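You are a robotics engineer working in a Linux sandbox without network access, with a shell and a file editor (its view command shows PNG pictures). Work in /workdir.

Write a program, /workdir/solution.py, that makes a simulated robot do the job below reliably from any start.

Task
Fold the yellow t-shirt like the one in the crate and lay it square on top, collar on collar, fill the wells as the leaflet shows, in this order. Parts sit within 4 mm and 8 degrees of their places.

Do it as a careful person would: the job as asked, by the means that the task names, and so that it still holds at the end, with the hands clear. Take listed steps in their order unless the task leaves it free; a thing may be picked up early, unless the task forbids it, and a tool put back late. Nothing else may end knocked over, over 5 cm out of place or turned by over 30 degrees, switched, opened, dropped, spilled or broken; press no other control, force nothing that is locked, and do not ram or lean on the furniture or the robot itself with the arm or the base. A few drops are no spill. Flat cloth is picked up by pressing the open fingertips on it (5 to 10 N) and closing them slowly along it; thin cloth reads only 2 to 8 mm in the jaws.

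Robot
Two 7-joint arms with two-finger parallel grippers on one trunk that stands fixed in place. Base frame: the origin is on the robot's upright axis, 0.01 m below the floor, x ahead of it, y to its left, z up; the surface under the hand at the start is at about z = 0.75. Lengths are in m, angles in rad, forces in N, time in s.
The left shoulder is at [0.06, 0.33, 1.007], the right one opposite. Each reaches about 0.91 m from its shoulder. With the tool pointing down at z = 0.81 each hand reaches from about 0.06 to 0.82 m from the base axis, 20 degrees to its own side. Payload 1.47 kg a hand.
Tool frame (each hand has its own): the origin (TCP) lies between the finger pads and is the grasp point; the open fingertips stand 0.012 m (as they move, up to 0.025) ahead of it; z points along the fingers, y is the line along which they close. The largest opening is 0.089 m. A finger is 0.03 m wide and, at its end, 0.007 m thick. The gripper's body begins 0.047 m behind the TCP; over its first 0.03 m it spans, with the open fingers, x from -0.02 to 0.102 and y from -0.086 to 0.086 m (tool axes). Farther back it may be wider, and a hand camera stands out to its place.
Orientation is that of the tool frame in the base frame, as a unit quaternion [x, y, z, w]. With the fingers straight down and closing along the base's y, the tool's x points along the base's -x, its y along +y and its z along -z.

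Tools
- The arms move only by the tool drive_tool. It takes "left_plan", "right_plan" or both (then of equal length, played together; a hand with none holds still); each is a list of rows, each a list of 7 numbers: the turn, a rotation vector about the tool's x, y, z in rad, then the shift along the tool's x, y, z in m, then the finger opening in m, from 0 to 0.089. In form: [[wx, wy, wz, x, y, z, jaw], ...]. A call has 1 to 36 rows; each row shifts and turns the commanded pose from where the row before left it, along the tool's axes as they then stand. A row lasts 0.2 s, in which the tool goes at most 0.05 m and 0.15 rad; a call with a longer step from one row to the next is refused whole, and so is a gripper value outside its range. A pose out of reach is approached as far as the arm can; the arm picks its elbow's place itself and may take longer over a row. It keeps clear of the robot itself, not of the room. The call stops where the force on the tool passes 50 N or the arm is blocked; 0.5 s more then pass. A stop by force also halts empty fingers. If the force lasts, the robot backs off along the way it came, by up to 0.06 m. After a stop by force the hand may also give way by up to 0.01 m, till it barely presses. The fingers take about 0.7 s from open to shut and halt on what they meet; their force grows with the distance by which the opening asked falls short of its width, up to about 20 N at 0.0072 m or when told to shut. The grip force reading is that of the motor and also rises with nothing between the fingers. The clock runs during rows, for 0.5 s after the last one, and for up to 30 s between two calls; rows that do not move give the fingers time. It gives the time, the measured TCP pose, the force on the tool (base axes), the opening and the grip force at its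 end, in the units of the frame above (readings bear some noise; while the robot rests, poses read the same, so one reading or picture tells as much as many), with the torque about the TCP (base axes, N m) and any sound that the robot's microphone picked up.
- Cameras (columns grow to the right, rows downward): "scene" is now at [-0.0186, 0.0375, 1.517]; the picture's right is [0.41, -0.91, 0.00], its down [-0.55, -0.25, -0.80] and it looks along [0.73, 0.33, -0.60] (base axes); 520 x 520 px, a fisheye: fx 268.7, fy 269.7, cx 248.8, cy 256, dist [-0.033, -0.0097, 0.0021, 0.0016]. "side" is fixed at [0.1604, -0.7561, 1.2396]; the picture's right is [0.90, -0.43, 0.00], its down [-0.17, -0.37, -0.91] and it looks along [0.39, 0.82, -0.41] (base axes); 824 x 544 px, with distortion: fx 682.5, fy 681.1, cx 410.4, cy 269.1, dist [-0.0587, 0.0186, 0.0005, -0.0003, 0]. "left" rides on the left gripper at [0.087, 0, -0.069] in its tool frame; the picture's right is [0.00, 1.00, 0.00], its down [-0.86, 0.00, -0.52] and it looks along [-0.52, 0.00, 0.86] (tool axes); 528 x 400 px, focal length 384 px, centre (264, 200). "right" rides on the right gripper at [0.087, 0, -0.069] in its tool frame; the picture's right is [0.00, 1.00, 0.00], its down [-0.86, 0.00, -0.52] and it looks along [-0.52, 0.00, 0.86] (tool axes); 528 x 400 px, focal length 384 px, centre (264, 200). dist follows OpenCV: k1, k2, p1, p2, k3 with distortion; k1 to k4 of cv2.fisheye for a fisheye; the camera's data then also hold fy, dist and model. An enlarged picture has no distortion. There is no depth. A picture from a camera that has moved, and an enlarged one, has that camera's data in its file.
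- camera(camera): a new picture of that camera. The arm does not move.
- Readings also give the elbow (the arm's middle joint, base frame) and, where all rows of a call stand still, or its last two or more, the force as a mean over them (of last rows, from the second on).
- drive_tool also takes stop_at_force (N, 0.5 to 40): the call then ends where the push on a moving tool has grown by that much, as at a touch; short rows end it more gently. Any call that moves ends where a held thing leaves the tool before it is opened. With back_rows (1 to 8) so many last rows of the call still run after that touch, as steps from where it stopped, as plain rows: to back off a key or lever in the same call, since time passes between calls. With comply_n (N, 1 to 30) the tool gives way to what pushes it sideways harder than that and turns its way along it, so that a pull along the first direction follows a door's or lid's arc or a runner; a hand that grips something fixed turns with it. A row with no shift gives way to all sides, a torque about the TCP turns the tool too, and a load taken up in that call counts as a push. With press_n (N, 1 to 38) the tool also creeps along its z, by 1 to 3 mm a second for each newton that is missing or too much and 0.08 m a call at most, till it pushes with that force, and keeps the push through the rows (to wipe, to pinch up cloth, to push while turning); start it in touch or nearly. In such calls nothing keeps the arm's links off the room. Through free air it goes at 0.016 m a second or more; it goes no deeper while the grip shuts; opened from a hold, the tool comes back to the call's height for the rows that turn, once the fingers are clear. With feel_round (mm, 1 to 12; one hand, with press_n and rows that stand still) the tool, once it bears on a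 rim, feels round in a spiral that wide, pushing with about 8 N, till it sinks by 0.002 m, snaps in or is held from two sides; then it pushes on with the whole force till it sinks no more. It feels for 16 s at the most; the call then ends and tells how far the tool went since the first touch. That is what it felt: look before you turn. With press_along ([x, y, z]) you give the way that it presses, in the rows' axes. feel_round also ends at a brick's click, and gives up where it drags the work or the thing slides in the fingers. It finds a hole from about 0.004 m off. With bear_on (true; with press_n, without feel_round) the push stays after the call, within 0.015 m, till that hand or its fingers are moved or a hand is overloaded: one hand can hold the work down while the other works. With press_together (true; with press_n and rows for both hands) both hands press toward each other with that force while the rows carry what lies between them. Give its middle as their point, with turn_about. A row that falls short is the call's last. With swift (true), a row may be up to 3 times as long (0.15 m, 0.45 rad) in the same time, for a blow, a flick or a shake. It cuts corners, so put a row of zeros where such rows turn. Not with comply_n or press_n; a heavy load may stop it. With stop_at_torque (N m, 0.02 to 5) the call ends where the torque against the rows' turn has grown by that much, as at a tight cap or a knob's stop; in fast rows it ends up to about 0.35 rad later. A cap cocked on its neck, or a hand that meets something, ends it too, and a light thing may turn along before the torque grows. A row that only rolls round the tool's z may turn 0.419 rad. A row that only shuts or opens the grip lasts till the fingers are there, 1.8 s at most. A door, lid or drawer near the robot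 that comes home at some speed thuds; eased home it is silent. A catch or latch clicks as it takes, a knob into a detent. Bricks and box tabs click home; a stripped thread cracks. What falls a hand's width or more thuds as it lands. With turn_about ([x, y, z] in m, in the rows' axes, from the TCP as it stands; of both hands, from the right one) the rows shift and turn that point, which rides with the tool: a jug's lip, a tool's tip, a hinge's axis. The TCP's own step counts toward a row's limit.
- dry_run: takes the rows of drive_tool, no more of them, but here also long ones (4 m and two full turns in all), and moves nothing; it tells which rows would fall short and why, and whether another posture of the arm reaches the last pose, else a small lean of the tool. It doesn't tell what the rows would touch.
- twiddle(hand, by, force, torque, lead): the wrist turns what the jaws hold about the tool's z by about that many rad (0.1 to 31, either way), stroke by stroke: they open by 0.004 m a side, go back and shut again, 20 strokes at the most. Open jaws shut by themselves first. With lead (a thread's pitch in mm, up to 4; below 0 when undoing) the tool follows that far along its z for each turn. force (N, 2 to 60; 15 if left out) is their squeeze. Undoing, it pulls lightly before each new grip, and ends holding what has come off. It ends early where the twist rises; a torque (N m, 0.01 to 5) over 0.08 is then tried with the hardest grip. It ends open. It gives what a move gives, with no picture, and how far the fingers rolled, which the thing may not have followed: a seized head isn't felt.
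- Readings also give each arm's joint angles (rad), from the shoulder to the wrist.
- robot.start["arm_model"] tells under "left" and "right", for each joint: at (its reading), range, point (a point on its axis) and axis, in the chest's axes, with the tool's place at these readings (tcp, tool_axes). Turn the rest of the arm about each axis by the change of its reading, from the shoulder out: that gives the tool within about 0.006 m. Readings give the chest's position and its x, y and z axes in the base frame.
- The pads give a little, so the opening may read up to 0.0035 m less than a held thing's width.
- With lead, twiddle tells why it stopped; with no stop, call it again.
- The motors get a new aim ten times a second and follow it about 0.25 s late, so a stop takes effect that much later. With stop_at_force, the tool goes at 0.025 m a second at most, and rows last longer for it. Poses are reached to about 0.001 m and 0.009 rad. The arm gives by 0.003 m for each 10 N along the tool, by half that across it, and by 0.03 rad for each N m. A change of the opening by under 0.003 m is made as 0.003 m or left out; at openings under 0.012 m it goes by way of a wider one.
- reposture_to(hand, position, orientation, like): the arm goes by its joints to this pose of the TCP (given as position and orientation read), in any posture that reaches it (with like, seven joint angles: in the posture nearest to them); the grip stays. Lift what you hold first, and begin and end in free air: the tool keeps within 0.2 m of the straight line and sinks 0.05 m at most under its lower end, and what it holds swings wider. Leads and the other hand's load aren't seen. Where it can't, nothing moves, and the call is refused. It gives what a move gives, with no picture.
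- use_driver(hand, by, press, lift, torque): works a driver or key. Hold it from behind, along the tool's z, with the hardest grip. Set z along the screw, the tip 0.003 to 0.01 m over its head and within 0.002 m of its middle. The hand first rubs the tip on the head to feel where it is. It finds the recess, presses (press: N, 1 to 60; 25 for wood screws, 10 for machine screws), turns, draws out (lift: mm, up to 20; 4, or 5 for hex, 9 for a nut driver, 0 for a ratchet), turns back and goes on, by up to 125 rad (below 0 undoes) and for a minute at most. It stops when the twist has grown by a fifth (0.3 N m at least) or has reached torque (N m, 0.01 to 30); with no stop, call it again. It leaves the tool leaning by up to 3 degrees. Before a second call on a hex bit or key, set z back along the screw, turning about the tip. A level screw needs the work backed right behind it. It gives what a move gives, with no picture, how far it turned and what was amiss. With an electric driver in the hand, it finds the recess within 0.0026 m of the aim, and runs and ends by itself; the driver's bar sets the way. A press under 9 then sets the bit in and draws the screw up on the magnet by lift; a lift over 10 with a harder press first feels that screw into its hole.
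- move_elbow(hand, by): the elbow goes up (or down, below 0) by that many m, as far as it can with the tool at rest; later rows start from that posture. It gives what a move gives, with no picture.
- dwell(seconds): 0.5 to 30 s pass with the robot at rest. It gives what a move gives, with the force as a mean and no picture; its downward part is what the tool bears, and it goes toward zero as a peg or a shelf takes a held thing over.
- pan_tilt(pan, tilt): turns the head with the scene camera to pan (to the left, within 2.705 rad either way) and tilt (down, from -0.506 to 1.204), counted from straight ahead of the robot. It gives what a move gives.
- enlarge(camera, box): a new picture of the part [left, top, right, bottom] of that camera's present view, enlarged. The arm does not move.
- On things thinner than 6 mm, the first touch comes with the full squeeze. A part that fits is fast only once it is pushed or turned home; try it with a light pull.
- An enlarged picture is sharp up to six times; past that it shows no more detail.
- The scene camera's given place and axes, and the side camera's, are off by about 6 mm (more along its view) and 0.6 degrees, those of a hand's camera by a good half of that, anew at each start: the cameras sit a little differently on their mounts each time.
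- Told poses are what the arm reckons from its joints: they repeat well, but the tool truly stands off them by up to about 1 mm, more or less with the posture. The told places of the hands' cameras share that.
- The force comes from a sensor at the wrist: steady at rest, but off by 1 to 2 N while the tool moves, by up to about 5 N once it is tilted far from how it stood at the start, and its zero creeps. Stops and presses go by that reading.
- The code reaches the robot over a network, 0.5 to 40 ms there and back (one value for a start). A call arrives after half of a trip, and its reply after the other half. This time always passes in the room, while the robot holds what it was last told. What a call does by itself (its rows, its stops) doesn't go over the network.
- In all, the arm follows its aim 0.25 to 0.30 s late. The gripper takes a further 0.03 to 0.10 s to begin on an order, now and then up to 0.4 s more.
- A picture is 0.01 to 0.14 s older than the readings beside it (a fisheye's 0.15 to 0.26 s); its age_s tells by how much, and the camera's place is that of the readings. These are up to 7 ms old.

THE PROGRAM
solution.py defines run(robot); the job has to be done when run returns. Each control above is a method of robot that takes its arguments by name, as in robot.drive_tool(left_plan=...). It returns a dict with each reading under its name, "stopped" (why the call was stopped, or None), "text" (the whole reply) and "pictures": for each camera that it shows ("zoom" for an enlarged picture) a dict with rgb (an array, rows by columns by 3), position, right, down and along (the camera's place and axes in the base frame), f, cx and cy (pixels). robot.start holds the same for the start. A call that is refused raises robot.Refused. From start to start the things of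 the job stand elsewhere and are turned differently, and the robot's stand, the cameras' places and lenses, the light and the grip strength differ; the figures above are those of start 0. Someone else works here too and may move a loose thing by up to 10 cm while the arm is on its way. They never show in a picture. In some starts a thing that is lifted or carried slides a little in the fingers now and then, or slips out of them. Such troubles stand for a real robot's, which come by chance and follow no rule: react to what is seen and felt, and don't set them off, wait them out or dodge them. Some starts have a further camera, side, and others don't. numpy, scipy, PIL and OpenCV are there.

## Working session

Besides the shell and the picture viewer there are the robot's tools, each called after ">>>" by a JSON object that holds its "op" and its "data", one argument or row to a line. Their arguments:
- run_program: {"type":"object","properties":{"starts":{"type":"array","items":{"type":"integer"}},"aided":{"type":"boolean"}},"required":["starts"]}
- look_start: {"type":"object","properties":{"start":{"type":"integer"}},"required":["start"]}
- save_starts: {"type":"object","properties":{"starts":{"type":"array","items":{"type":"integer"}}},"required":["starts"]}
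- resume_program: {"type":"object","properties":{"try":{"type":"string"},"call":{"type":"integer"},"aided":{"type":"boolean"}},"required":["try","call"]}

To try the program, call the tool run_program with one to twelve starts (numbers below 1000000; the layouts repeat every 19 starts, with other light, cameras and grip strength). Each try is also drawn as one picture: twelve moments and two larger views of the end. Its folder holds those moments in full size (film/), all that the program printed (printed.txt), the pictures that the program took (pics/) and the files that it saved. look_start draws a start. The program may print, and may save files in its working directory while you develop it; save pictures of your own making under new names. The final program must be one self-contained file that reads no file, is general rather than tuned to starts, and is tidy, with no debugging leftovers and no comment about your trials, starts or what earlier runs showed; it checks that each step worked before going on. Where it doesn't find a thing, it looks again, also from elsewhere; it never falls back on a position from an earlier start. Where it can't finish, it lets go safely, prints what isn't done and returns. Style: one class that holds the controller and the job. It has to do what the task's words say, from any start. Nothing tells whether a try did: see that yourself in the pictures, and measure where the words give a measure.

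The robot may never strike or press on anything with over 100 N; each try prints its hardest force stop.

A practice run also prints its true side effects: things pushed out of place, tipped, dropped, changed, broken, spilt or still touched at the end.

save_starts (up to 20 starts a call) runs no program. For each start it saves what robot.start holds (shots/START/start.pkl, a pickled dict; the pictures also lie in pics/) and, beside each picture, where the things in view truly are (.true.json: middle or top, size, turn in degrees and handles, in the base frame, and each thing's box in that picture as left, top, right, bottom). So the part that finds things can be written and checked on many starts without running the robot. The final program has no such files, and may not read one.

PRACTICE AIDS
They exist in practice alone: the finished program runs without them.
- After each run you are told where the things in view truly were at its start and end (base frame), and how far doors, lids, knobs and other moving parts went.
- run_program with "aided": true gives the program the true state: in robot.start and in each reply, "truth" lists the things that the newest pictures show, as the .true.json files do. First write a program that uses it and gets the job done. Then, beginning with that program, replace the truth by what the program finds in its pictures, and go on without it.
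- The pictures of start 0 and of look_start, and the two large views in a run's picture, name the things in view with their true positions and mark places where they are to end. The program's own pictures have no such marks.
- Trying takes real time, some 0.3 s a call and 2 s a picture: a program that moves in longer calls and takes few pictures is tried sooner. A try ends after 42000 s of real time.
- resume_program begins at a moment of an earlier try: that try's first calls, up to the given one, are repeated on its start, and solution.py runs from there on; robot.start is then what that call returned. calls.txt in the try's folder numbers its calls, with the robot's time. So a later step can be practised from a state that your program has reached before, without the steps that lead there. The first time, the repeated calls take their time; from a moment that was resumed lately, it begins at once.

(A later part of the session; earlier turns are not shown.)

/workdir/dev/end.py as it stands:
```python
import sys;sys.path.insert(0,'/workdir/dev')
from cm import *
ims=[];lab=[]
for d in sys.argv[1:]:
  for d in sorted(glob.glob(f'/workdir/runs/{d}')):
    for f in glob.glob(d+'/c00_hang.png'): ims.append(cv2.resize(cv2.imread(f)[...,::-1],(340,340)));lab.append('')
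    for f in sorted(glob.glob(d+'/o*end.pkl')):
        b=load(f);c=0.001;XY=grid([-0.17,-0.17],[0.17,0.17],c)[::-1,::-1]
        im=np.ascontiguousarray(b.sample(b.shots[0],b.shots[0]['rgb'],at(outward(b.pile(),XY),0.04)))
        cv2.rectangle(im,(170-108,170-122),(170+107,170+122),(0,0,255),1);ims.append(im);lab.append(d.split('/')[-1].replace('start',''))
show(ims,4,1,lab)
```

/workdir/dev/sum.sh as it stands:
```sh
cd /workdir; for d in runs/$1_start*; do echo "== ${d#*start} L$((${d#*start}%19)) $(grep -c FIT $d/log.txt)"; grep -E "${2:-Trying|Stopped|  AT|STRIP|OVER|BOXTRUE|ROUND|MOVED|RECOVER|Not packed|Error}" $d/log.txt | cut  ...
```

>>> {"op": "run_program", "data": {
  "starts": [42,61,80,99,5052,5074,5066,5075,5073,5061,5003],
  "aided": true
}}

```text
start 42: the program ran to its end; ended at 589 s after 375 calls; force stops 0; side effects: gift crate was pushed out of place; picture: runs/043_start42/film.png
truly, at the start (base frame, m): yellow t-shirt middle [0.252, 0.736, 0.776], its own corners (two of the hem, then the upper outer ends) [[0.214, 0.69, 0.755], [0.215, 0.744, 0.751], [0.276, 0.712, 0.751], [0.181, 0.864, 0.757]], the middle of its top edge [0.269, 0.789, 0.751], 20% lying open; coffee tin middle [0.815, 0.014, 0.797], turned 116.0 degrees; honey jar middle [0.475, 0.403, 0.782], turned 33.0 degrees; nut tin middle [0.612, 0.112, 0.777], turned 122.0 degrees; soap carton middle [0.434, 0.317, 0.784], turned 46.0 degrees
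truly, at the end (base frame, m): yellow t-shirt middle [0.431, 0.354, 0.732], its own corners (two of the hem, then the upper outer ends) [[0.383, 0.283, 0.527], [0.54, 0.096, 0.723], [0.68, 0.421, 0.758], [0.207, 0.509, 0.755]], the middle of its top edge [0.426, 0.547, 0.751], 61% lying open; coffee tin middle [0.069, 0.798, 0.797], turned -138.0 degrees; honey jar middle [0.035, 0.887, 0.782], turned 153.0 degrees; nut tin middle [0.231, 0.932, 0.777], turned -148.0 degrees; soap carton middle [0.131, 0.915, 0.784], turned 40.0 degrees

start 61: the program ran to its end; ended at 2245 s after 1726 calls; force stops 0; side effects: none; picture: runs/043_start61/film.png
truly, at the start (base frame, m): yellow t-shirt middle [0.252, 0.736, 0.773], its own corners (two of the hem, then the upper outer ends) [[0.214, 0.69, 0.752], [0.215, 0.744, 0.748], [0.276, 0.712, 0.748], [0.181, 0.864, 0.754]], the middle of its top edge [0.269, 0.789, 0.748], 20% lying open; coffee tin middle [0.815, 0.014, 0.794], turned 116.0 degrees; honey jar middle [0.475, 0.403, 0.779], turned 33.0 degrees; nut tin middle [0.612, 0.112, 0.775], turned 122.0 degrees; soap carton middle [0.434, 0.317, 0.782], turned 46.0 degrees; folded yellow t-shirt middle [0.695, 0.355, 0.765], turned -51.0 degrees; gift crate middle [0.728, 0.318, 0.765], turned -50.0 degrees
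truly, at the end (base frame, m): yellow t-shirt middle [0.689, 0.358, 0.787], its own corners (two of the hem, then the upper outer ends) [[0.766, 0.492, 0.795], [0.777, 0.304, 0.79], [0.761, 0.384, 0.783], [0.745, 0.35, 0.789]], the middle of its top edge [0.739, 0.444, 0.794], 29% lying open; coffee tin middle [0.729, 0.153, 0.802], turned 117.0 degrees; honey jar middle [0.785, 0.199, 0.787], turned 49.0 degrees; nut tin middle [0.841, 0.245, 0.783], turned 138.0 degrees; soap carton middle [0.127, 0.915, 0.782], turned 40.0 degrees

start 80: the program ran to its end; ended at 607 s after 377 calls; force stops 0; side effects: gift crate was pushed out of place; picture: runs/043_start80/film.png
truly, at the start (base frame, m): yellow t-shirt middle [0.252, 0.736, 0.765], its own corners (two of the hem, then the upper outer ends) [[0.214, 0.69, 0.744], [0.215, 0.744, 0.74], [0.276, 0.712, 0.739], [0.181, 0.864, 0.745]], the middle of its top edge [0.269, 0.789, 0.74], 20% lying open; coffee tin middle [0.815, 0.014, 0.786], turned 116.0 degrees; honey jar middle [0.475, 0.403, 0.771], turned 33.0 degrees; nut tin middle [0.612, 0.112, 0.766], turned 122.0 degrees; soap carton middle [0.434, 0.317, 0.773], turned 46.0 degrees; folded yellow t-shirt middle [0.695, 0.355, 0.757], turned -51.0 degrees
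truly, at the end (base frame, m): yellow t-shirt middle [0.448, 0.366, 0.732], its own corners (two of the hem, then the upper outer ends) [[0.426, 0.566, 0.74], [0.656, 0.299, 0.747], [0.532, 0.099, 0.728], [0.191, 0.495, 0.726]], the middle of its top edge [0.367, 0.297, 0.623], 62% lying open; coffee tin middle [0.087, 0.825, 0.786], turned -143.0 degrees; honey jar middle [0.001, 0.844, 0.771], turned 155.0 degrees; nut tin middle [0.23, 0.93, 0.766], turned -144.0 degrees; soap carton middle [0.12, 0.89, 0.773], turned 40.0 degrees

start 99: the program ran to its end; ended at 575 s after 365 calls; force stops 1, the hardest at 60 N; side effects: gift crate was pushed out of place; picture: runs/043_start99/film.png
truly, at the start (base frame, m): yellow t-shirt middle [0.252, 0.736, 0.766], its own corners (two of the hem, then the upper outer ends) [[0.214, 0.69, 0.745], [0.215, 0.744, 0.741], [0.276, 0.712, 0.741], [0.181, 0.864, 0.747]], the middle of its top edge [0.269, 0.789, 0.741], 20% lying open; coffee tin middle [0.815, 0.014, 0.787], turned 116.0 degrees; honey jar middle [0.475, 0.403, 0.772], turned 33.0 degrees; nut tin middle [0.612, 0.112, 0.768], turned 122.0 degrees; soap carton middle [0.434, 0.317, 0.775], turned 46.0 degrees
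truly, at the end (base frame, m): yellow t-shirt middle [0.562, 0.476, 0.744], its own corners (two of the hem, then the upper outer ends) [[0.57, 0.686, 0.748], [0.795, 0.447, 0.748], [0.629, 0.202, 0.748], [0.321, 0.61, 0.743]], the middle of its top edge [0.4, 0.342, 0.741], 85% lying open; coffee tin middle [0.078, 0.8, 0.787], turned -139.0 degrees; honey jar middle [-0.005, 0.836, 0.772], turned 154.0 degrees; nut tin middle [0.231, 0.927, 0.768], turned -146.0 degrees; soap carton middle [0.114, 0.881, 0.775], turned 39.0 degrees

start 5052: the program ran to its end; ended at 2986 s after 2659 calls; force stops 0; side effects: none; picture: runs/043_start5052/film.png
truly, at the start (base frame, m): yellow t-shirt middle [0.127, 0.843, 0.775], its own corners (two of the hem, then the upper outer ends) [[0.09, 0.796, 0.754], [0.091, 0.85, 0.75], [0.152, 0.818, 0.75], [0.055, 0.97, 0.756]], the middle of its top edge [0.144, 0.896, 0.75], 20% lying open; coffee tin middle [0.547, 0.236, 0.796], turned -160.0 degrees; honey jar middle [0.353, 0.552, 0.781], turned 167.0 degrees; nut tin middle [0.412, 0.331, 0.776], turned 95.0 degrees; soap carton middle [0.717, 0.165, 0.783], turned -156.0 degrees; folded yellow t-shirt middle [0.599, 0.467, 0.767], turned -43.0 degrees
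truly, at the end (base frame, m): yellow t-shirt middle [0.127, 0.843, 0.775], its own corners (two of the hem, then the upper outer ends) [[0.09, 0.796, 0.754], [0.091, 0.85, 0.75], [0.152, 0.818, 0.75], [0.055, 0.97, 0.756]], the middle of its top edge [0.144, 0.896, 0.75], 20% lying open; coffee tin middle [0.547, 0.236, 0.796], turned -160.0 degrees; honey jar middle [0.353, 0.552, 0.781], turned 167.0 degrees; nut tin middle [0.412, 0.331, 0.776], turned 95.0 degrees; soap carton middle [0.717, 0.165, 0.783], turned -156.0 degrees
ValueError('Initial guess is outside of provided bounds')

start 5074: the program ran to its end; ended at 427 s after 283 calls; force stops 0; side effects: gift crate was pushed out of place; picture: runs/043_start5074/film.png
truly, at the start (base frame, m): yellow t-shirt middle [0.558, 0.772, 0.764], its own corners (two of the hem, then the upper outer ends) [[0.511, 0.736, 0.743], [0.525, 0.788, 0.739], [0.576, 0.743, 0.739], [0.52, 0.913, 0.745]], the middle of its top edge [0.587, 0.82, 0.739], 20% lying open; coffee tin middle [0.46, 0.071, 0.785], turned -86.0 degrees; honey jar middle [0.518, 0.491, 0.77], turned -10.0 degrees; nut tin middle [0.436, -0.067, 0.765], turned 78.0 degrees; soap carton middle [0.466, 0.167, 0.772], turned -174.0 degrees; gift crate middle [0.66, 0.201, 0.755], turned -85.0 degrees; folded yellow t-shirt middle [0.653, 0.251, 0.756], turned -85.0 degrees
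truly, at the end (base frame, m): yellow t-shirt middle [0.561, 0.533, 0.749], its own corners (two of the hem, then the upper outer ends) [[0.502, 0.429, 0.749], [0.654, 0.281, 0.74], [0.569, 0.362, 0.748], [0.527, 0.786, 0.768]], the middle of its top edge [0.577, 0.631, 0.739], 38% lying open; coffee tin middle [0.486, -0.145, 0.785], turned -117.0 degrees; honey jar middle [0.459, 0.967, 0.77], turned 32.0 degrees; nut tin middle [0.436, -0.067, 0.765], turned 78.0 degrees; soap carton middle [0.463, 0.003, 0.772], turned -175.0 degrees

start 5066: the program ran to its end; ended at 492 s after 364 calls; force stops 0; side effects: none; picture: runs/043_start5066/film.png
truly, at the start (base frame, m): yellow t-shirt middle [0.618, 0.437, 0.775], its own corners (two of the hem, then the upper outer ends) [[0.559, 0.428, 0.754], [0.597, 0.467, 0.75], [0.619, 0.402, 0.75], [0.654, 0.578, 0.756]], the middle of its top edge [0.667, 0.463, 0.75], 20% lying open; coffee tin middle [0.539, -0.23, 0.796], turned -155.0 degrees; honey jar middle [0.549, -0.112, 0.781], turned 104.0 degrees; nut tin middle [0.532, -0.397, 0.777], turned -76.0 degrees; soap carton middle [0.554, -0.036, 0.784], turned 80.0 degrees
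truly, at the end (base frame, m): yellow t-shirt middle [0.745, -0.103, 0.788], its own corners (two of the hem, then the upper outer ends) [[0.82, -0.064, 0.783], [0.778, -0.109, 0.786], [0.804, -0.088, 0.786], [0.817, -0.13, 0.797]], the middle of its top edge [0.875, -0.098, 0.765], 31% lying open; coffee tin middle [0.539, -0.23, 0.796], turned -155.0 degrees; honey jar middle [0.549, -0.112, 0.781], turned 104.0 degrees; nut tin middle [0.532, -0.397, 0.777], turned -76.0 degrees; soap carton middle [0.515, -0.312, 0.784], turned 0.0 degrees

start 5075: the program ran to its end; ended at 516 s after 367 calls; force stops 0; side effects: none; picture: runs/043_start5075/film.png
truly, at the start (base frame, m): yellow t-shirt middle [0.602, 0.453, 0.761], its own corners (two of the hem, then the upper outer ends) [[0.548, 0.427, 0.74], [0.572, 0.476, 0.736], [0.614, 0.421, 0.735], [0.593, 0.599, 0.741]], the middle of its top edge [0.64, 0.494, 0.736], 20% lying open; coffee tin middle [0.542, -0.255, 0.782], turned 74.0 degrees; honey jar middle [0.542, 0.045, 0.767], turned -117.0 degrees; nut tin middle [0.546, -0.37, 0.762], turned -167.0 degrees; soap carton middle [0.532, -0.102, 0.769], turned -70.0 degrees; folded yellow t-shirt middle [0.753, -0.125, 0.753], turned -89.0 degrees; gift crate middle [0.757, -0.174, 0.752], turned -89.0 degrees
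truly, at the end (base frame, m): yellow t-shirt middle [0.658, 0.22, 0.768], its own corners (two of the hem, then the upper outer ends) [[0.716, 0.207, 0.737], [0.633, 0.284, 0.736], [0.625, 0.248, 0.779], [0.6, 0.241, 0.742]], the middle of its top edge [0.611, 0.253, 0.796], 14% lying open; coffee tin middle [0.542, -0.255, 0.782], turned 74.0 degrees; honey jar middle [0.611, -0.436, 0.767], turned -162.0 degrees; nut tin middle [0.546, -0.37, 0.762], turned -167.0 degrees; soap carton middle [0.532, -0.102, 0.769], turned -70.0 degrees

start 5073: the program ran to its end; ended at 484 s after 354 calls; force stops 0; side effects: none; picture: runs/043_start5073/film.png
truly, at the start (base frame, m): yellow t-shirt middle [0.575, 0.616, 0.766], its own corners (two of the hem, then the upper outer ends) [[0.525, 0.583, 0.745], [0.542, 0.634, 0.741], [0.591, 0.585, 0.741], [0.545, 0.759, 0.747]], the middle of its top edge [0.606, 0.661, 0.741], 21% lying open; coffee tin middle [0.452, -0.128, 0.787], turned -78.0 degrees; honey jar middle [0.466, 0.191, 0.772], turned 127.0 degrees; nut tin middle [0.476, -0.235, 0.768], turned -69.0 degrees; soap carton middle [0.588, -0.36, 0.775], turned -87.0 degrees; folded yellow t-shirt middle [0.669, 0.007, 0.758], turned -85.0 degrees; gift crate middle [0.676, -0.042, 0.758], turned -85.0 degrees
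truly, at the end (base frame, m): yellow t-shirt middle [0.668, -0.001, 0.778], its own corners (two of the hem, then the upper outer ends) [[0.789, 0.089, 0.779], [0.755, -0.035, 0.779], [0.722, 0.029, 0.774], [0.704, -0.024, 0.779]], the middle of its top edge [0.776, -0.006, 0.775], 30% lying open; coffee tin middle [0.452, -0.128, 0.787], turned -78.0 degrees; honey jar middle [0.446, 0.016, 0.772], turned 112.0 degrees; nut tin middle [0.476, -0.235, 0.768], turned -69.0 degrees; soap carton middle [0.588, -0.36, 0.775], turned -87.0 degrees

start 5061: the program ran to its end; ended at 376 s after 325 calls; force stops 0; side effects: none; picture: runs/043_start5061/film.png
truly, at the start (base frame, m): yellow t-shirt middle [0.768, 0.518, 0.759], its own corners (two of the hem, then the upper outer ends) [[0.709, 0.506, 0.738], [0.744, 0.547, 0.735], [0.771, 0.484, 0.734], [0.793, 0.662, 0.74]], the middle of its top edge [0.814, 0.549, 0.735], 20% lying open; coffee tin middle [0.584, -0.224, 0.78], turned -93.0 degrees; honey jar middle [0.636, 0.161, 0.765], turned 136.0 degrees; nut tin middle [0.61, -0.371, 0.761], turned -77.0 degrees; soap carton middle [0.602, -0.146, 0.768], turned 104.0 degrees
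truly, at the end (base frame, m): yellow t-shirt middle [0.768, 0.518, 0.759], its own corners (two of the hem, then the upper outer ends) [[0.709, 0.506, 0.738], [0.744, 0.547, 0.735], [0.771, 0.484, 0.734], [0.793, 0.662, 0.74]], the middle of its top edge [0.814, 0.549, 0.735], 20% lying open; coffee tin middle [0.584, -0.224, 0.78], turned -93.0 degrees; honey jar middle [0.636, 0.161, 0.765], turned 136.0 degrees; nut tin middle [0.61, -0.371, 0.761], turned -77.0 degrees; soap carton middle [0.602, -0.146, 0.768], turned 104.0 degrees

start 5003: the program ran to its end; ended at 1494 s after 1169 calls; force stops 0; side effects: none; picture: runs/043_start5003/film.png
truly, at the start (base frame, m): yellow t-shirt middle [0.652, 0.11, 0.757], its own corners (two of the hem, then the upper outer ends) [[0.595, 0.091, 0.736], [0.625, 0.136, 0.732], [0.66, 0.076, 0.731], [0.659, 0.256, 0.737]], the middle of its top edge [0.694, 0.146, 0.732], 20% lying open; coffee tin middle [0.493, -0.631, 0.778], turned -23.0 degrees; honey jar middle [0.612, -0.299, 0.763], turned -42.0 degrees; nut tin middle [0.5, -0.836, 0.758], turned 153.0 degrees; soap carton middle [0.511, -0.549, 0.765], turned -131.0 degrees; folded yellow t-shirt middle [0.714, -0.542, 0.749], turned -92.0 degrees; gift crate middle [0.716, -0.592, 0.748], turned -92.0 degrees
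truly, at the end (base frame, m): yellow t-shirt middle [0.706, -0.542, 0.772], its own corners (two of the hem, then the upper outer ends) [[0.859, -0.454, 0.768], [0.744, -0.633, 0.779], [0.726, -0.549, 0.764], [0.714, -0.585, 0.784]], the middle of its top edge [0.804, -0.528, 0.771], 29% lying open; coffee tin middle [0.603, -0.713, 0.786], turned -8.0 degrees; honey jar middle [0.675, -0.716, 0.771], turned -72.0 degrees; nut tin middle [0.747, -0.718, 0.766], turned 164.0 degrees; soap carton middle [0.511, -0.549, 0.765], turned -131.0 degrees
```

```bash
cd /workdir; R=$(ls runs | tail -n 1 | cut -c1-3); bash dev/sum.sh $R "Trying|Stopped|  AT|STRIP|OVER|BOXTRUE|ROUND|MOVED|RECOVER|Error|TOSS|SHORT"; python dev/end.py "${R}_*"
```

```text
== 42 L4 6
[422] TOSS 2.6
[491] TOSS 2.5
[564] TOSS 2.5
   AT [('work', 1606), ('work', 1562), ('persist', 1490), ('pack_shirt', 1533), ('unfold', 1311)]
Stopped: the shirt does not come to lie flat
== 5003 L6 4
[399] STRIP 0.452 0.2022
[599] OVER [ 0.022   0.0025 -0.006   0.0145] 0.0015 [-0.036  0.004]
[599] BOXTRUE [[147, 99], [-106, 98], [-111, -100], [85, -118], [90, 11]]
Trying again: there is no way to grip the soap carton
   AT [('persist', 1490), ('fill_wells', 1552), ('move_part', 908), ('plan_grip', 748)]
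Trying again: there is no way to grip the soap carton
   AT [('persist', 1490), ('fill_wells', 1552), ('move_part', 908), ('plan_grip', 748)]
Trying again: there is no way to grip the soap carton
   AT [('persist', 1490), ('fill_wells', 1552), ('move_part', 908), ('plan_grip', 748)]
Trying again: there is no way to grip the soap carton
   AT [('persist', 1490), ('fill_wells', 1552), ('move_part', 908), ('plan_grip', 748)]
Trying again: there is no way to grip the soap carton
   AT [('persist', 1490), ('fill_wells', 1552), ('move_part', 908), ('plan_grip', 748)]
Trying again: there is no way to grip the soap carton
   AT [('persist', 1490), ('fill_wells', 1552), ('move_part', 908), ('plan_grip', 748)]
Trying again: there is no way to grip the soap carton
   AT [('persist', 1490), ('fill_wells', 1552), ('move_part', 908), ('plan_grip', 748)]
Trying again: there is no way to grip the soap carton
   AT [('persist', 1490), ('fill_wells', 1552), ('move_part', 908), ('plan_grip', 748)]
Trying again: there is no way to grip the soap carton
   AT [('persist', 1490), ('fill_wells', 1552), ('move_part', 908), ('plan_grip', 748)]
Trying again: there is no way to grip the soap carton
   AT [('persist', 1490), ('fill_wells', 1552), ('move_part', 908), ('plan_grip', 748)]
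Trying again: there is no way to grip the soap carton
   AT [('persist', 1490), ('fill_wells', 1552), ('move_part', 908), ('plan_grip', 748)]
Trying again: there is no way to grip the soap carton
   AT [('persist', 1490), ('fill_wells', 1552), ('move_part', 908), ('plan_grip', 748)]
Trying again: there is no way to grip the soap carton
   AT [('persist', 1490), ('fill_wells', 1552), ('move_part', 908), ('plan_grip', 748)]
   AT [('work', 1606), ('work', 1565), ('persist', 1490), ('fill_wells', 1552), ('move_part', 908), ('plan_grip', 748)]
Stopped: there is no way to grip the soap carton
== 5052 L17 0
Trying again: the soap carton is nowhere in sight
   AT [('persist', 1490), ('make_room', 1522), ('take_stock', 513), ('find_fallen', 529)]
Trying again: the soap carton is nowhere in sight
   AT [('persist', 1489), ('take_stock', 513), ('find_fallen', 529)]
Trying again: the soap carton is nowhere in sight
   AT [('persist', 1489), ('take_stock', 513), ('find_fallen', 529)]
Trying again: the soap carton is nowhere in sight
   AT [('persist', 1489), ('take_stock', 513), ('find_fallen', 529)]
Trying again: the soap carton is nowhere in sight
   AT [('persist', 1489), ('take_stock', 513), ('find_fallen', 529)]
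Trying again: the soap carton is nowhere in sight
   AT [('persist', 1489), ('take_stock', 513), ('find_fallen', 529)]
Trying again: stopped in row 1 (left hand): the arm was blocked (arm near the robot's body); the commanded pose is now the measured one
   AT [('persist', 1489), ('take_stock', 513), ('find_fallen', 521), ('look_around', 430), ('look', 425), ('travel', 332), ('glide', 349), ('move', 275)]
   AT [('work', 1606), ('work', 1561), ('persist', 1489), ('take_stock', 513), ('find_fallen', 520), ('look_around', 430), ('look', 425), ('travel', 332), ('glide', 343), ('swing', 313), ('p
    raise ValueError("Initial guess is outside of provided bounds")
ValueError: Initial guess is outside of provided bounds
== 5061 L7 0
Trying again: there is no way to grip the nut tin
   AT [('persist', 1490), ('make_room', 1525), ('move_part', 908), ('plan_grip', 748)]
Trying again: there is no way to grip the nut tin
   AT [('persist', 1490), ('make_room', 1525), ('move_part', 908), ('plan_grip', 748)]
Trying again: there is no way to grip the nut tin
   AT [('persist', 1490), ('make_room', 1525), ('move_part', 908), ('plan_grip', 748)]
Trying again: there is no way to grip the nut tin
   AT [('persist', 1490), ('make_room', 1525), ('move_part', 908), ('plan_grip', 748)]
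Trying again: there is no way to grip the nut tin
   AT [('persist', 1490), ('make_room', 1525), ('move_part', 908), ('plan_grip', 748)]
Trying again: there is no way to grip the nut tin
   AT [('persist', 1490), ('make_room', 1525), ('move_part', 908), ('plan_grip', 748)]
Trying again: there is no way to grip the nut tin
   AT [('persist', 1490), ('make_room', 1525), ('move_part', 908), ('plan_grip', 748)]
   AT [('work', 1606), ('work', 1561), ('persist', 1490), ('make_room', 1525), ('move_part', 908), ('plan_grip', 748)]
Stopped: there is no way to grip the nut tin
== 5066 L12 4
[361] STRIP 0.4394 0.2022
[486] OVER [ 0.028   0.0145 -0.01    0.0125] 0.0015 [-0.002  0.012]
[486] BOXTRUE [[125, -100], [114, 121], [-108, 99], [-111, -108], [131, 8]]
   AT [('work', 1606), ('work', 1562), ('persist', 1490), ('pack_shirt', 1536), ('lay_on_pile', 1461)]
Stopped: the shirt does not lie square on the other
== 5073 L0 4
[362] STRIP 0.4671 0.2041
[478] OVER [ 0.008   0.0025 -0.004   0.0225] 0.0016 [-0.022 -0.008]
[478] BOXTRUE [[131, 108], [-93, 108], [-116, -100], [104, -116], [106, -24]]
   AT [('work', 1606), ('work', 1562), ('persist', 1490), ('pack_shirt', 1536), ('lay_on_pile', 1461)]
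Stopped: the shirt does not lie square on the other
== 5074 L1 6
   AT [('work', 1606), ('work', 1562), ('persist', 1490), ('pack_shirt', 1533), ('unfold', 1309), ('spread', 1217), ('pinch', 1163), ('level_way', 1148)]
Stopped: the shirt is out of reach
== 5075 L2 4
Trying again: the honey jar is not in the fingers
   AT [('persist', 1490), ('make_room', 1525), ('move_part', 914), ('pick', 765), ('grasp', 775)]
[136] MOVED honey jar [ 0.0758 -0.0309  0.032 ] [0.0743 0.0423 0.    ] 0
[446] STRIP 0.466 0.1958
   AT [('work', 1606), ('work', 1562), ('persist', 1490), ('pack_shirt', 1534), ('fold_in_half', 1410), ('lead', 1182), ('move', 275)]
Stopped: stopped in row 3 (left hand): the held thing left the tool; the commanded pose is now the measured one
== 61 L4 6
[433] TOSS 2.7
[537] TOSS 3.2
[696] STRIP 0.4486 0.1902
[868] OVER [ 0.02    0.0085 -0.008   0.0105] 0.0015 [-0.044  0.032]
[868] BOXTRUE [[133, 72], [-106, 104], [-116, -75], [80, -109], [89, 34]]
Trying again: there is no way to grip the soap carton
   AT [('persist', 1490), ('fill_wells', 1552), ('move_part', 908), ('plan_grip', 748)]
Trying again: there is no way to grip the soap carton
   AT [('persist', 1490), ('fill_wells', 1552), ('move_part', 908), ('plan_grip', 748)]
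Trying again: there is no way to grip the soap carton
   AT [('persist', 1490), ('fill_wells', 1552), ('move_part', 908), ('plan_grip', 748)]
Trying again: there is no way to grip the soap carton
   AT [('persist', 1490), ('fill_wells', 1552), ('move_part', 908), ('plan_grip', 748)]
Trying again: there is no way to grip the soap carton
   AT [('persist', 1490), ('fill_wells', 1552), ('move_part', 908), ('plan_grip', 748)]
Trying again: there is no way to grip the soap carton
   AT [('persist', 1490), ('fill_wells', 1552), ('move_part', 908), ('plan_grip', 748)]
Trying again: there is no way to grip the soap carton
   AT [('persist', 1490), ('fill_wells', 1552), ('move_part', 908), ('plan_grip', 748)]
Trying again: there is no way to grip the soap carton
   AT [('persist', 1490), ('fill_wells', 1552), ('move_part', 908), ('plan_grip', 748)]
Trying again: there is no way to grip the soap carton
   AT [('persist', 1490), ('fill_wells', 1552), ('move_part', 908), ('plan_grip', 748)]
Trying again: there is no way to grip the soap carton
   AT [('persist', 1490), ('fill_wells', 1552), ('move_part', 908), ('plan_grip', 748)]
Trying again: there is no way to grip the soap carton
   AT [('persist', 1490), ('fill_wells', 1552), ('move_part', 908), ('plan_grip', 748)]
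Trying again: there is no way to grip the soap carton
   AT [('persist', 1490), ('fill_wells', 1552), ('move_part', 908), ('plan_grip', 748)]
Trying again: there is no way to grip the soap carton
   AT [('persist', 1490), ('fill_wells', 1552), ('move_part', 908), ('plan_grip', 748)]
   AT [('work', 1606), ('work', 1565), ('persist', 1490), ('fill_wells', 1552), ('move_part', 908), ('plan_grip', 748)]
Stopped: there is no way to grip the soap carton
== 80 L4 6
[414] TOSS 1.7
[485] TOSS 2.3
[584] TOSS 3.8
   AT [('work', 1606), ('work', 1562), ('persist', 1490), ('pack_shirt', 1533), ('unfold', 1311)]
Stopped: the shirt does not come to lie flat
== 99 L4 4
[140] ROUND [0.0001 0.0003 0.0359] [-0.1, 0.4, -0.4] stopped in row 1 (left hand): the force on the tool changed by as much as was asked; the commanded pose now lies on the row's line, as fa
Trying again: the fingers do not get round the coffee tin
   AT [('persist', 1490), ('make_room', 1525), ('move_part', 914), ('pick', 765), ('grasp', 771)]
[140] MOVED coffee tin [ 0.1003 -0.4837  0.0476] [ 0.156  -0.4744  0.    ] 0
[480] TOSS 1.9
   AT [('work', 1606), ('work', 1562), ('persist', 1490), ('pack_shirt', 1533), ('unfold', 1302), ('spread', 1217), ('pinch', 1172), ('touch', 1152), ('travel', 332), ('glide', 349), ('move'
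Stopped: stopped in row 3 (right hand): the force on the tool passed its limit at 60 N (the readings are from after the stop); the commanded pose is now the measured one
```

View /workdir/tmp/a.png

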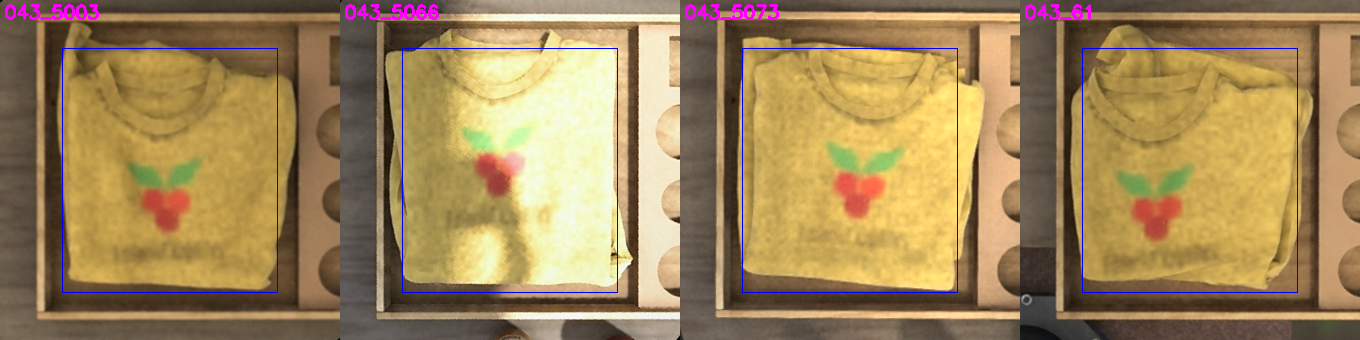

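```bash
cd /workdir && wc -l src/*.py
```

```text
   41 src/00_head.py
   75 src/05_util.py
   24 src/06_shapes.py
  294 src/10_motion.py
   95 src/20_see.py
   45 src/22_cal.py
  123 src/24_fit.py
  293 src/30_parts.py
  146 src/40_clothsee.py
  325 src/45_cloth.py
  113 src/60_job.py
 1574 total
```

```bash
cd /workdir && cat src/00_head.py src/05_util.py src/60_job.py
```

```text
"""Pack a gift crate: fold a t-shirt onto the one in the crate, then stand four parts in their wells."""
from collections import namedtuple
from itertools import cycle, islice, product

import cv2
import numpy as np
from scipy.ndimage import binary_fill_holes, maximum_filter1d
from scipy.optimize import least_squares, minimize
from scipy.spatial.transform import Rotation

HANDS = ('left', 'right')
SIDE = dict(left=1, right=-1)
OUTWARD = dict(left=np.pi / 2, right=-np.pi / 2)     # headings of the tools with their cameras apart
UP = np.array([0.0, 0.0, 1.0])
WIDE = 0.089                                # largest opening of the jaws
LENS = np.array([0.087, 0.0, -0.069])       # hand camera in the tool frame
LENS_TILT = 0.543                           # lean of the tool at which its camera looks straight down
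WRIST = 0.247                               # from the wrist to the TCP
WRIST_REACH = 0.632                         # usable distance from shoulder to wrist

CRATE = (0.0, 0.0, 0.311, 0.371)            # shapes in the crate's frame: x away from the robot, y to the left
CRATE_INSIDE = (0.0, 0.0, 0.295, 0.355)
RIM, STRIP, FLOOR = 0.036, 0.027, 0.008     # heights of the crate's rim, the top of its wells and its floor
PILE, PILE_TOP = (-0.003, 0.05, 0.244, 0.215), 0.029
HEM = 0.470                                 # depth on the bench at which the spread shirt has its hem
CELL = 0.002                                # grid on which cloth is mapped
BERRIES = 150                               # cells that the red of the shirt's print covers at least

# In the leaflet's order: footprint, outline of the top, height, the well, and bands of colour by shares of the height.
Part = namedtuple('Part', 'size top height well bands')
PARTS = {
    'coffee tin': Part((0.052,), (0.052,), 0.095, (-0.1085, -0.1306, 0.054), dict(red=(0.03, 0.85))),
    'honey jar': Part((0.044,), (0.0385,), 0.065, (-0.036, -0.1306, 0.046), dict(amber=(0.05, 0.22), white=(0.33, 0.62))),
    'nut tin': Part((0.056,), (0.056,), 0.056, (0.0362, -0.1306, 0.058), dict(blue=(0.04, 0.8))),
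    'soap carton': Part((0.05, 0.028), (0.05, 0.028), 0.07, (0.1093, -0.1306, 0.052, 0.03), dict(white=(0.05, 0.95)))}
LEAVES = dict(green=(0.68, 0.82))           # the band of their labels' leaves, which tells top from bottom

# The left half of the shirt's outline when it lies flat, from the middle of its hem, with the collar toward the robot.
SHIRT = np.array([(0, 0), (0, 0.175), (-0.283, 0.17), (-0.27, 0.207), (-0.36, 0.265), (-0.472, 0.053), (-0.458, 0)])




def unit(v):
    v = np.asarray(v, float)
    return v / max(np.linalg.norm(v), 1e-9)


def norm(v):
    return np.linalg.norm(v, axis=-1)


def heading(v):
    return float(np.arctan2(v[1], v[0]))


def ray(angle):
    return np.stack([np.cos(angle), np.sin(angle)], -1)


def wrap(angle, period=2 * np.pi):
    return (angle + period / 2) % period - period / 2


def at(xy, z):
    """Points of the plane, set at height z."""
    xy = np.asarray(xy, float)
    return np.concatenate([xy, np.broadcast_to(np.asarray(z, float)[..., None], xy.shape[:-1] + (1,))], -1)


def outward(frame, points):
    """Points given in a plane frame (x, y, turn), in the frame around it."""
    c, s = ray(frame[2])
    return np.asarray(points, float) @ np.array([[c, s], [-s, c]]) + frame[:2]


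def inward(frame, points):
    c, s = ray(frame[2])
    return (np.asarray(points, float) - frame[:2]) @ np.array([[c, -s], [s, c]])


def tilt(lean, toward):
    """The turn that swings something pointing down toward the given heading."""
    return Rotation.from_rotvec(lean * np.array([np.sin(toward), -np.cos(toward), 0.0]))


def tool(yaw, lean=0.0):
    """Fingers down with the camera side toward yaw, then swung that way by lean."""
    return tilt(lean, yaw) * Rotation.from_euler('xz', [np.pi, yaw])


def grid(low, high, cell):
    """Points of a rectangle of the plane, as an array of x by y by 2."""
    return np.stack(np.meshgrid(*[np.arange(a, b, cell) for a, b in zip(low, high)], indexing='ij'), -1)


def disc(radius):
    return cv2.getStructuringElement(cv2.MORPH_ELLIPSE, (2 * radius + 1,) * 2)


def blobs(mask):
    """The connected pieces of a mask, largest first."""
    count, labels, stats, _ = cv2.connectedComponentsWithStats(mask.astype(np.uint8))
    return [labels == i for i in sorted(range(1, count), key=lambda i: -stats[i, cv2.CC_STAT_AREA])[:12]]


def colours(rgb):
    """Masks of the colours that matter here. In the sun, yellow is clipped in red and green;
    white is what is paler than its surroundings."""
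    r, g, b = np.moveaxis(rgb.astype(np.float32) + 4, -1, 0)
    return dict(yellow=((b < 0.68 * g) & (g > 0.72 * r) & (g < 1.06 * r) & (g > 35)) | ((g > 250) & (b < 0.85 * g)),
                red=(r > 1.45 * g) & (r > 1.45 * b) & (g < 1.3 * b) & (r > 35),
                amber=(b < 0.58 * g) & (g < 0.76 * r) & (r > 50),
                green=(g > 1.06 * r) & (g > 1.2 * b) & (g > 35),
                blue=(b > 1.3 * r) & (b > 1.1 * g) & (b > 25),
                white=(b > 0.76 * r) & (b < 1.3 * r) & (b > np.minimum(1.15 * cv2.blur(b, (151, 151)), 240)))

    # ------------------------------------------------------------------ the job

    def withdraw(self):
        """Put down whatever is still held, open the hands and take them out of the way."""
        laden = [h for h in HANDS if h in self.holding and self.width(h) > self.jaw[h] + 0.0006][:1]
        for h in set(HANDS) - self.parked - set(laden):
            self.release(h, 0.014)
            self.park(h)
        for h in laden:
            tips = self.fingertips(h)
            if self.jaw[h] == 0 and (tips[2] > 0.03 or tips[0] < 0):
                self.lay_aside(h)
            self.holding.discard(h)
            self.go(h, self.shifted(h, -UP * max(0.0, self.fingertips(h)[2] - 0.02)), stop_at_force=3, slack=np.inf)
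            self.release(h, 0.014)
            self.park(h)

    def persist(self, step, *arguments, tries=4):
        """Do a step; where it goes wrong, withdraw, look at everything anew and try it again."""
        for attempt in range(tries):
            try:
                if attempt:
                    mishaps = [self.pose(h)[0][:2] for h in set(HANDS) - self.parked]
                    self.withdraw()
                    if self.line is not None:
                        self.locate_crate()
                        self.take_stock(mishaps)
                return step(*arguments)
            except (RuntimeError, self.robot.Refused) as trouble:
                if attempt == tries - 1:
                    raise
                print('Trying again:', trouble)
                self.trouble()

    def plan_bench(self):
        """Choose where to spread and halve the shirt, and where to have the crate meanwhile, for both hands to reach.
        The berths are the crate's frames in turn: as found, out of the shirt's way, on its way, and taking the shirt."""
        def slid(x, y):
            return at(outward(self.crate, [x, y]), self.crate[2])

        def cost(plan):
            x, y, line = plan
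            short = [self.distance(h, outward(slid(x, y), [0.122, PILE[1] + SIDE[h] * 0.075])) - 0.89 for h in HANDS]
            short += [self.distance('right', (self.draw_depth(line) + 0.41, line - 0.075)) - 0.845, 5 * (wall + y + 0.169 - line)]
            return 20 * np.maximum(short, 0).sum() + 0.1 * (y != aside) + 0.3 * (y + abs(line - self.line)) + 0.2 * (x < 0) - 2 * x

        wall, shifts = self.crate[1] + CRATE[3] / 2, np.arange(0, -0.255, -0.01)
        far = np.array([self.distance('right', (0.25, wall + shift + 0.22)) for shift in shifts])
        aside = 0.0 if far[0] < 0.89 else shifts[np.argmin(abs(far - 0.84))]
        self.line = np.clip(self.shoulder('left')[1] - 0.13, wall + aside + 0.31, wall + aside + (0.31 if aside else 0.4))
        x, y, self.fold_line = min(product(np.arange(0, -0.21, -0.04), aside + np.arange(0, 0.27, 0.02),
                                           self.line + np.arange(-0.14, 0.11, 0.02)), key=cost)
        self.berths = [slid(0, 0), slid(0, aside), slid(0, y), slid(x, y)]
        self.note('PLAN', aside, x, y, self.line, self.fold_line, cost((x, y, self.fold_line)))

    def make_room(self):
        """Move aside the parts that are in the way, and the crate if need be."""
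        self.observe((0.22, self.berths[0][1] + 0.6))
        if not self.parts:
            self.take_stock()
        for name in sorted(self.parts, key=lambda name: self.parts[name][1]):
            if self.intrusion(name, self.parts[name][:2]) > 0:
                self.move_part(name, self.free_spot(name, self.parts[name][:2]))
        self.slide_crate(self.berths[1])

    def pack_shirt(self):
        if not self.folded:
            if norm(self.crate[:2] - self.berths[1][:2]) > 0.025 or self.cloth is None:
                self.fetch_shirt()
                self.bring_crate(self.berths[1])
            self.fold_sides(self.unfold())
            self.fold_in_half()
        self.bring_crate(self.berths[3])
        self.lay_on_pile()
        self.end()
        self.done.append('shirt')

    def bring_crate(self, berth):
        """Slide the crate to a berth, going along the bench only at the depth at which it was found."""
        self.locate_crate()
        home = self.berths[0]
        ys = [inward(home, frame[:2])[1] for frame in (self.crate, berth)]
        for y in ys if abs(ys[0] - ys[1]) > 0.02 else ():
            self.persist(self.slide_crate, at(outward(home, [0, y]), home[2]))
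        self.persist(self.slide_crate, berth)

    def fill_wells(self):
        for name in PARTS:
            if name not in self.done:
                self.move_part(name)
                self.done.append(name)
                self.parts[name] = self.well(name)
                if not self.sits(name):
                    raise RuntimeError('the %s does not sit in its well' % name)

    def work(self):
        self.persist(self.survey, tries=3)
        self.plan_bench()
        self.persist(self.make_room, tries=8)
        self.persist(self.pack_shirt, tries=self.V.get('tries', 4))
        self.bring_crate(self.berths[0])
        self.berths = []
        self.persist(self.fill_wells, tries=14)

    def run(self):
        for step in self.work, self.withdraw:
            try:
                step()
            except (RuntimeError, self.robot.Refused) as trouble:
                print('Stopped:', trouble)
        missing = [name for name in ('shirt', *PARTS) if name not in self.done]
        print('Not packed: ' + ', '.join(missing) if missing else 'The crate is packed.')
```

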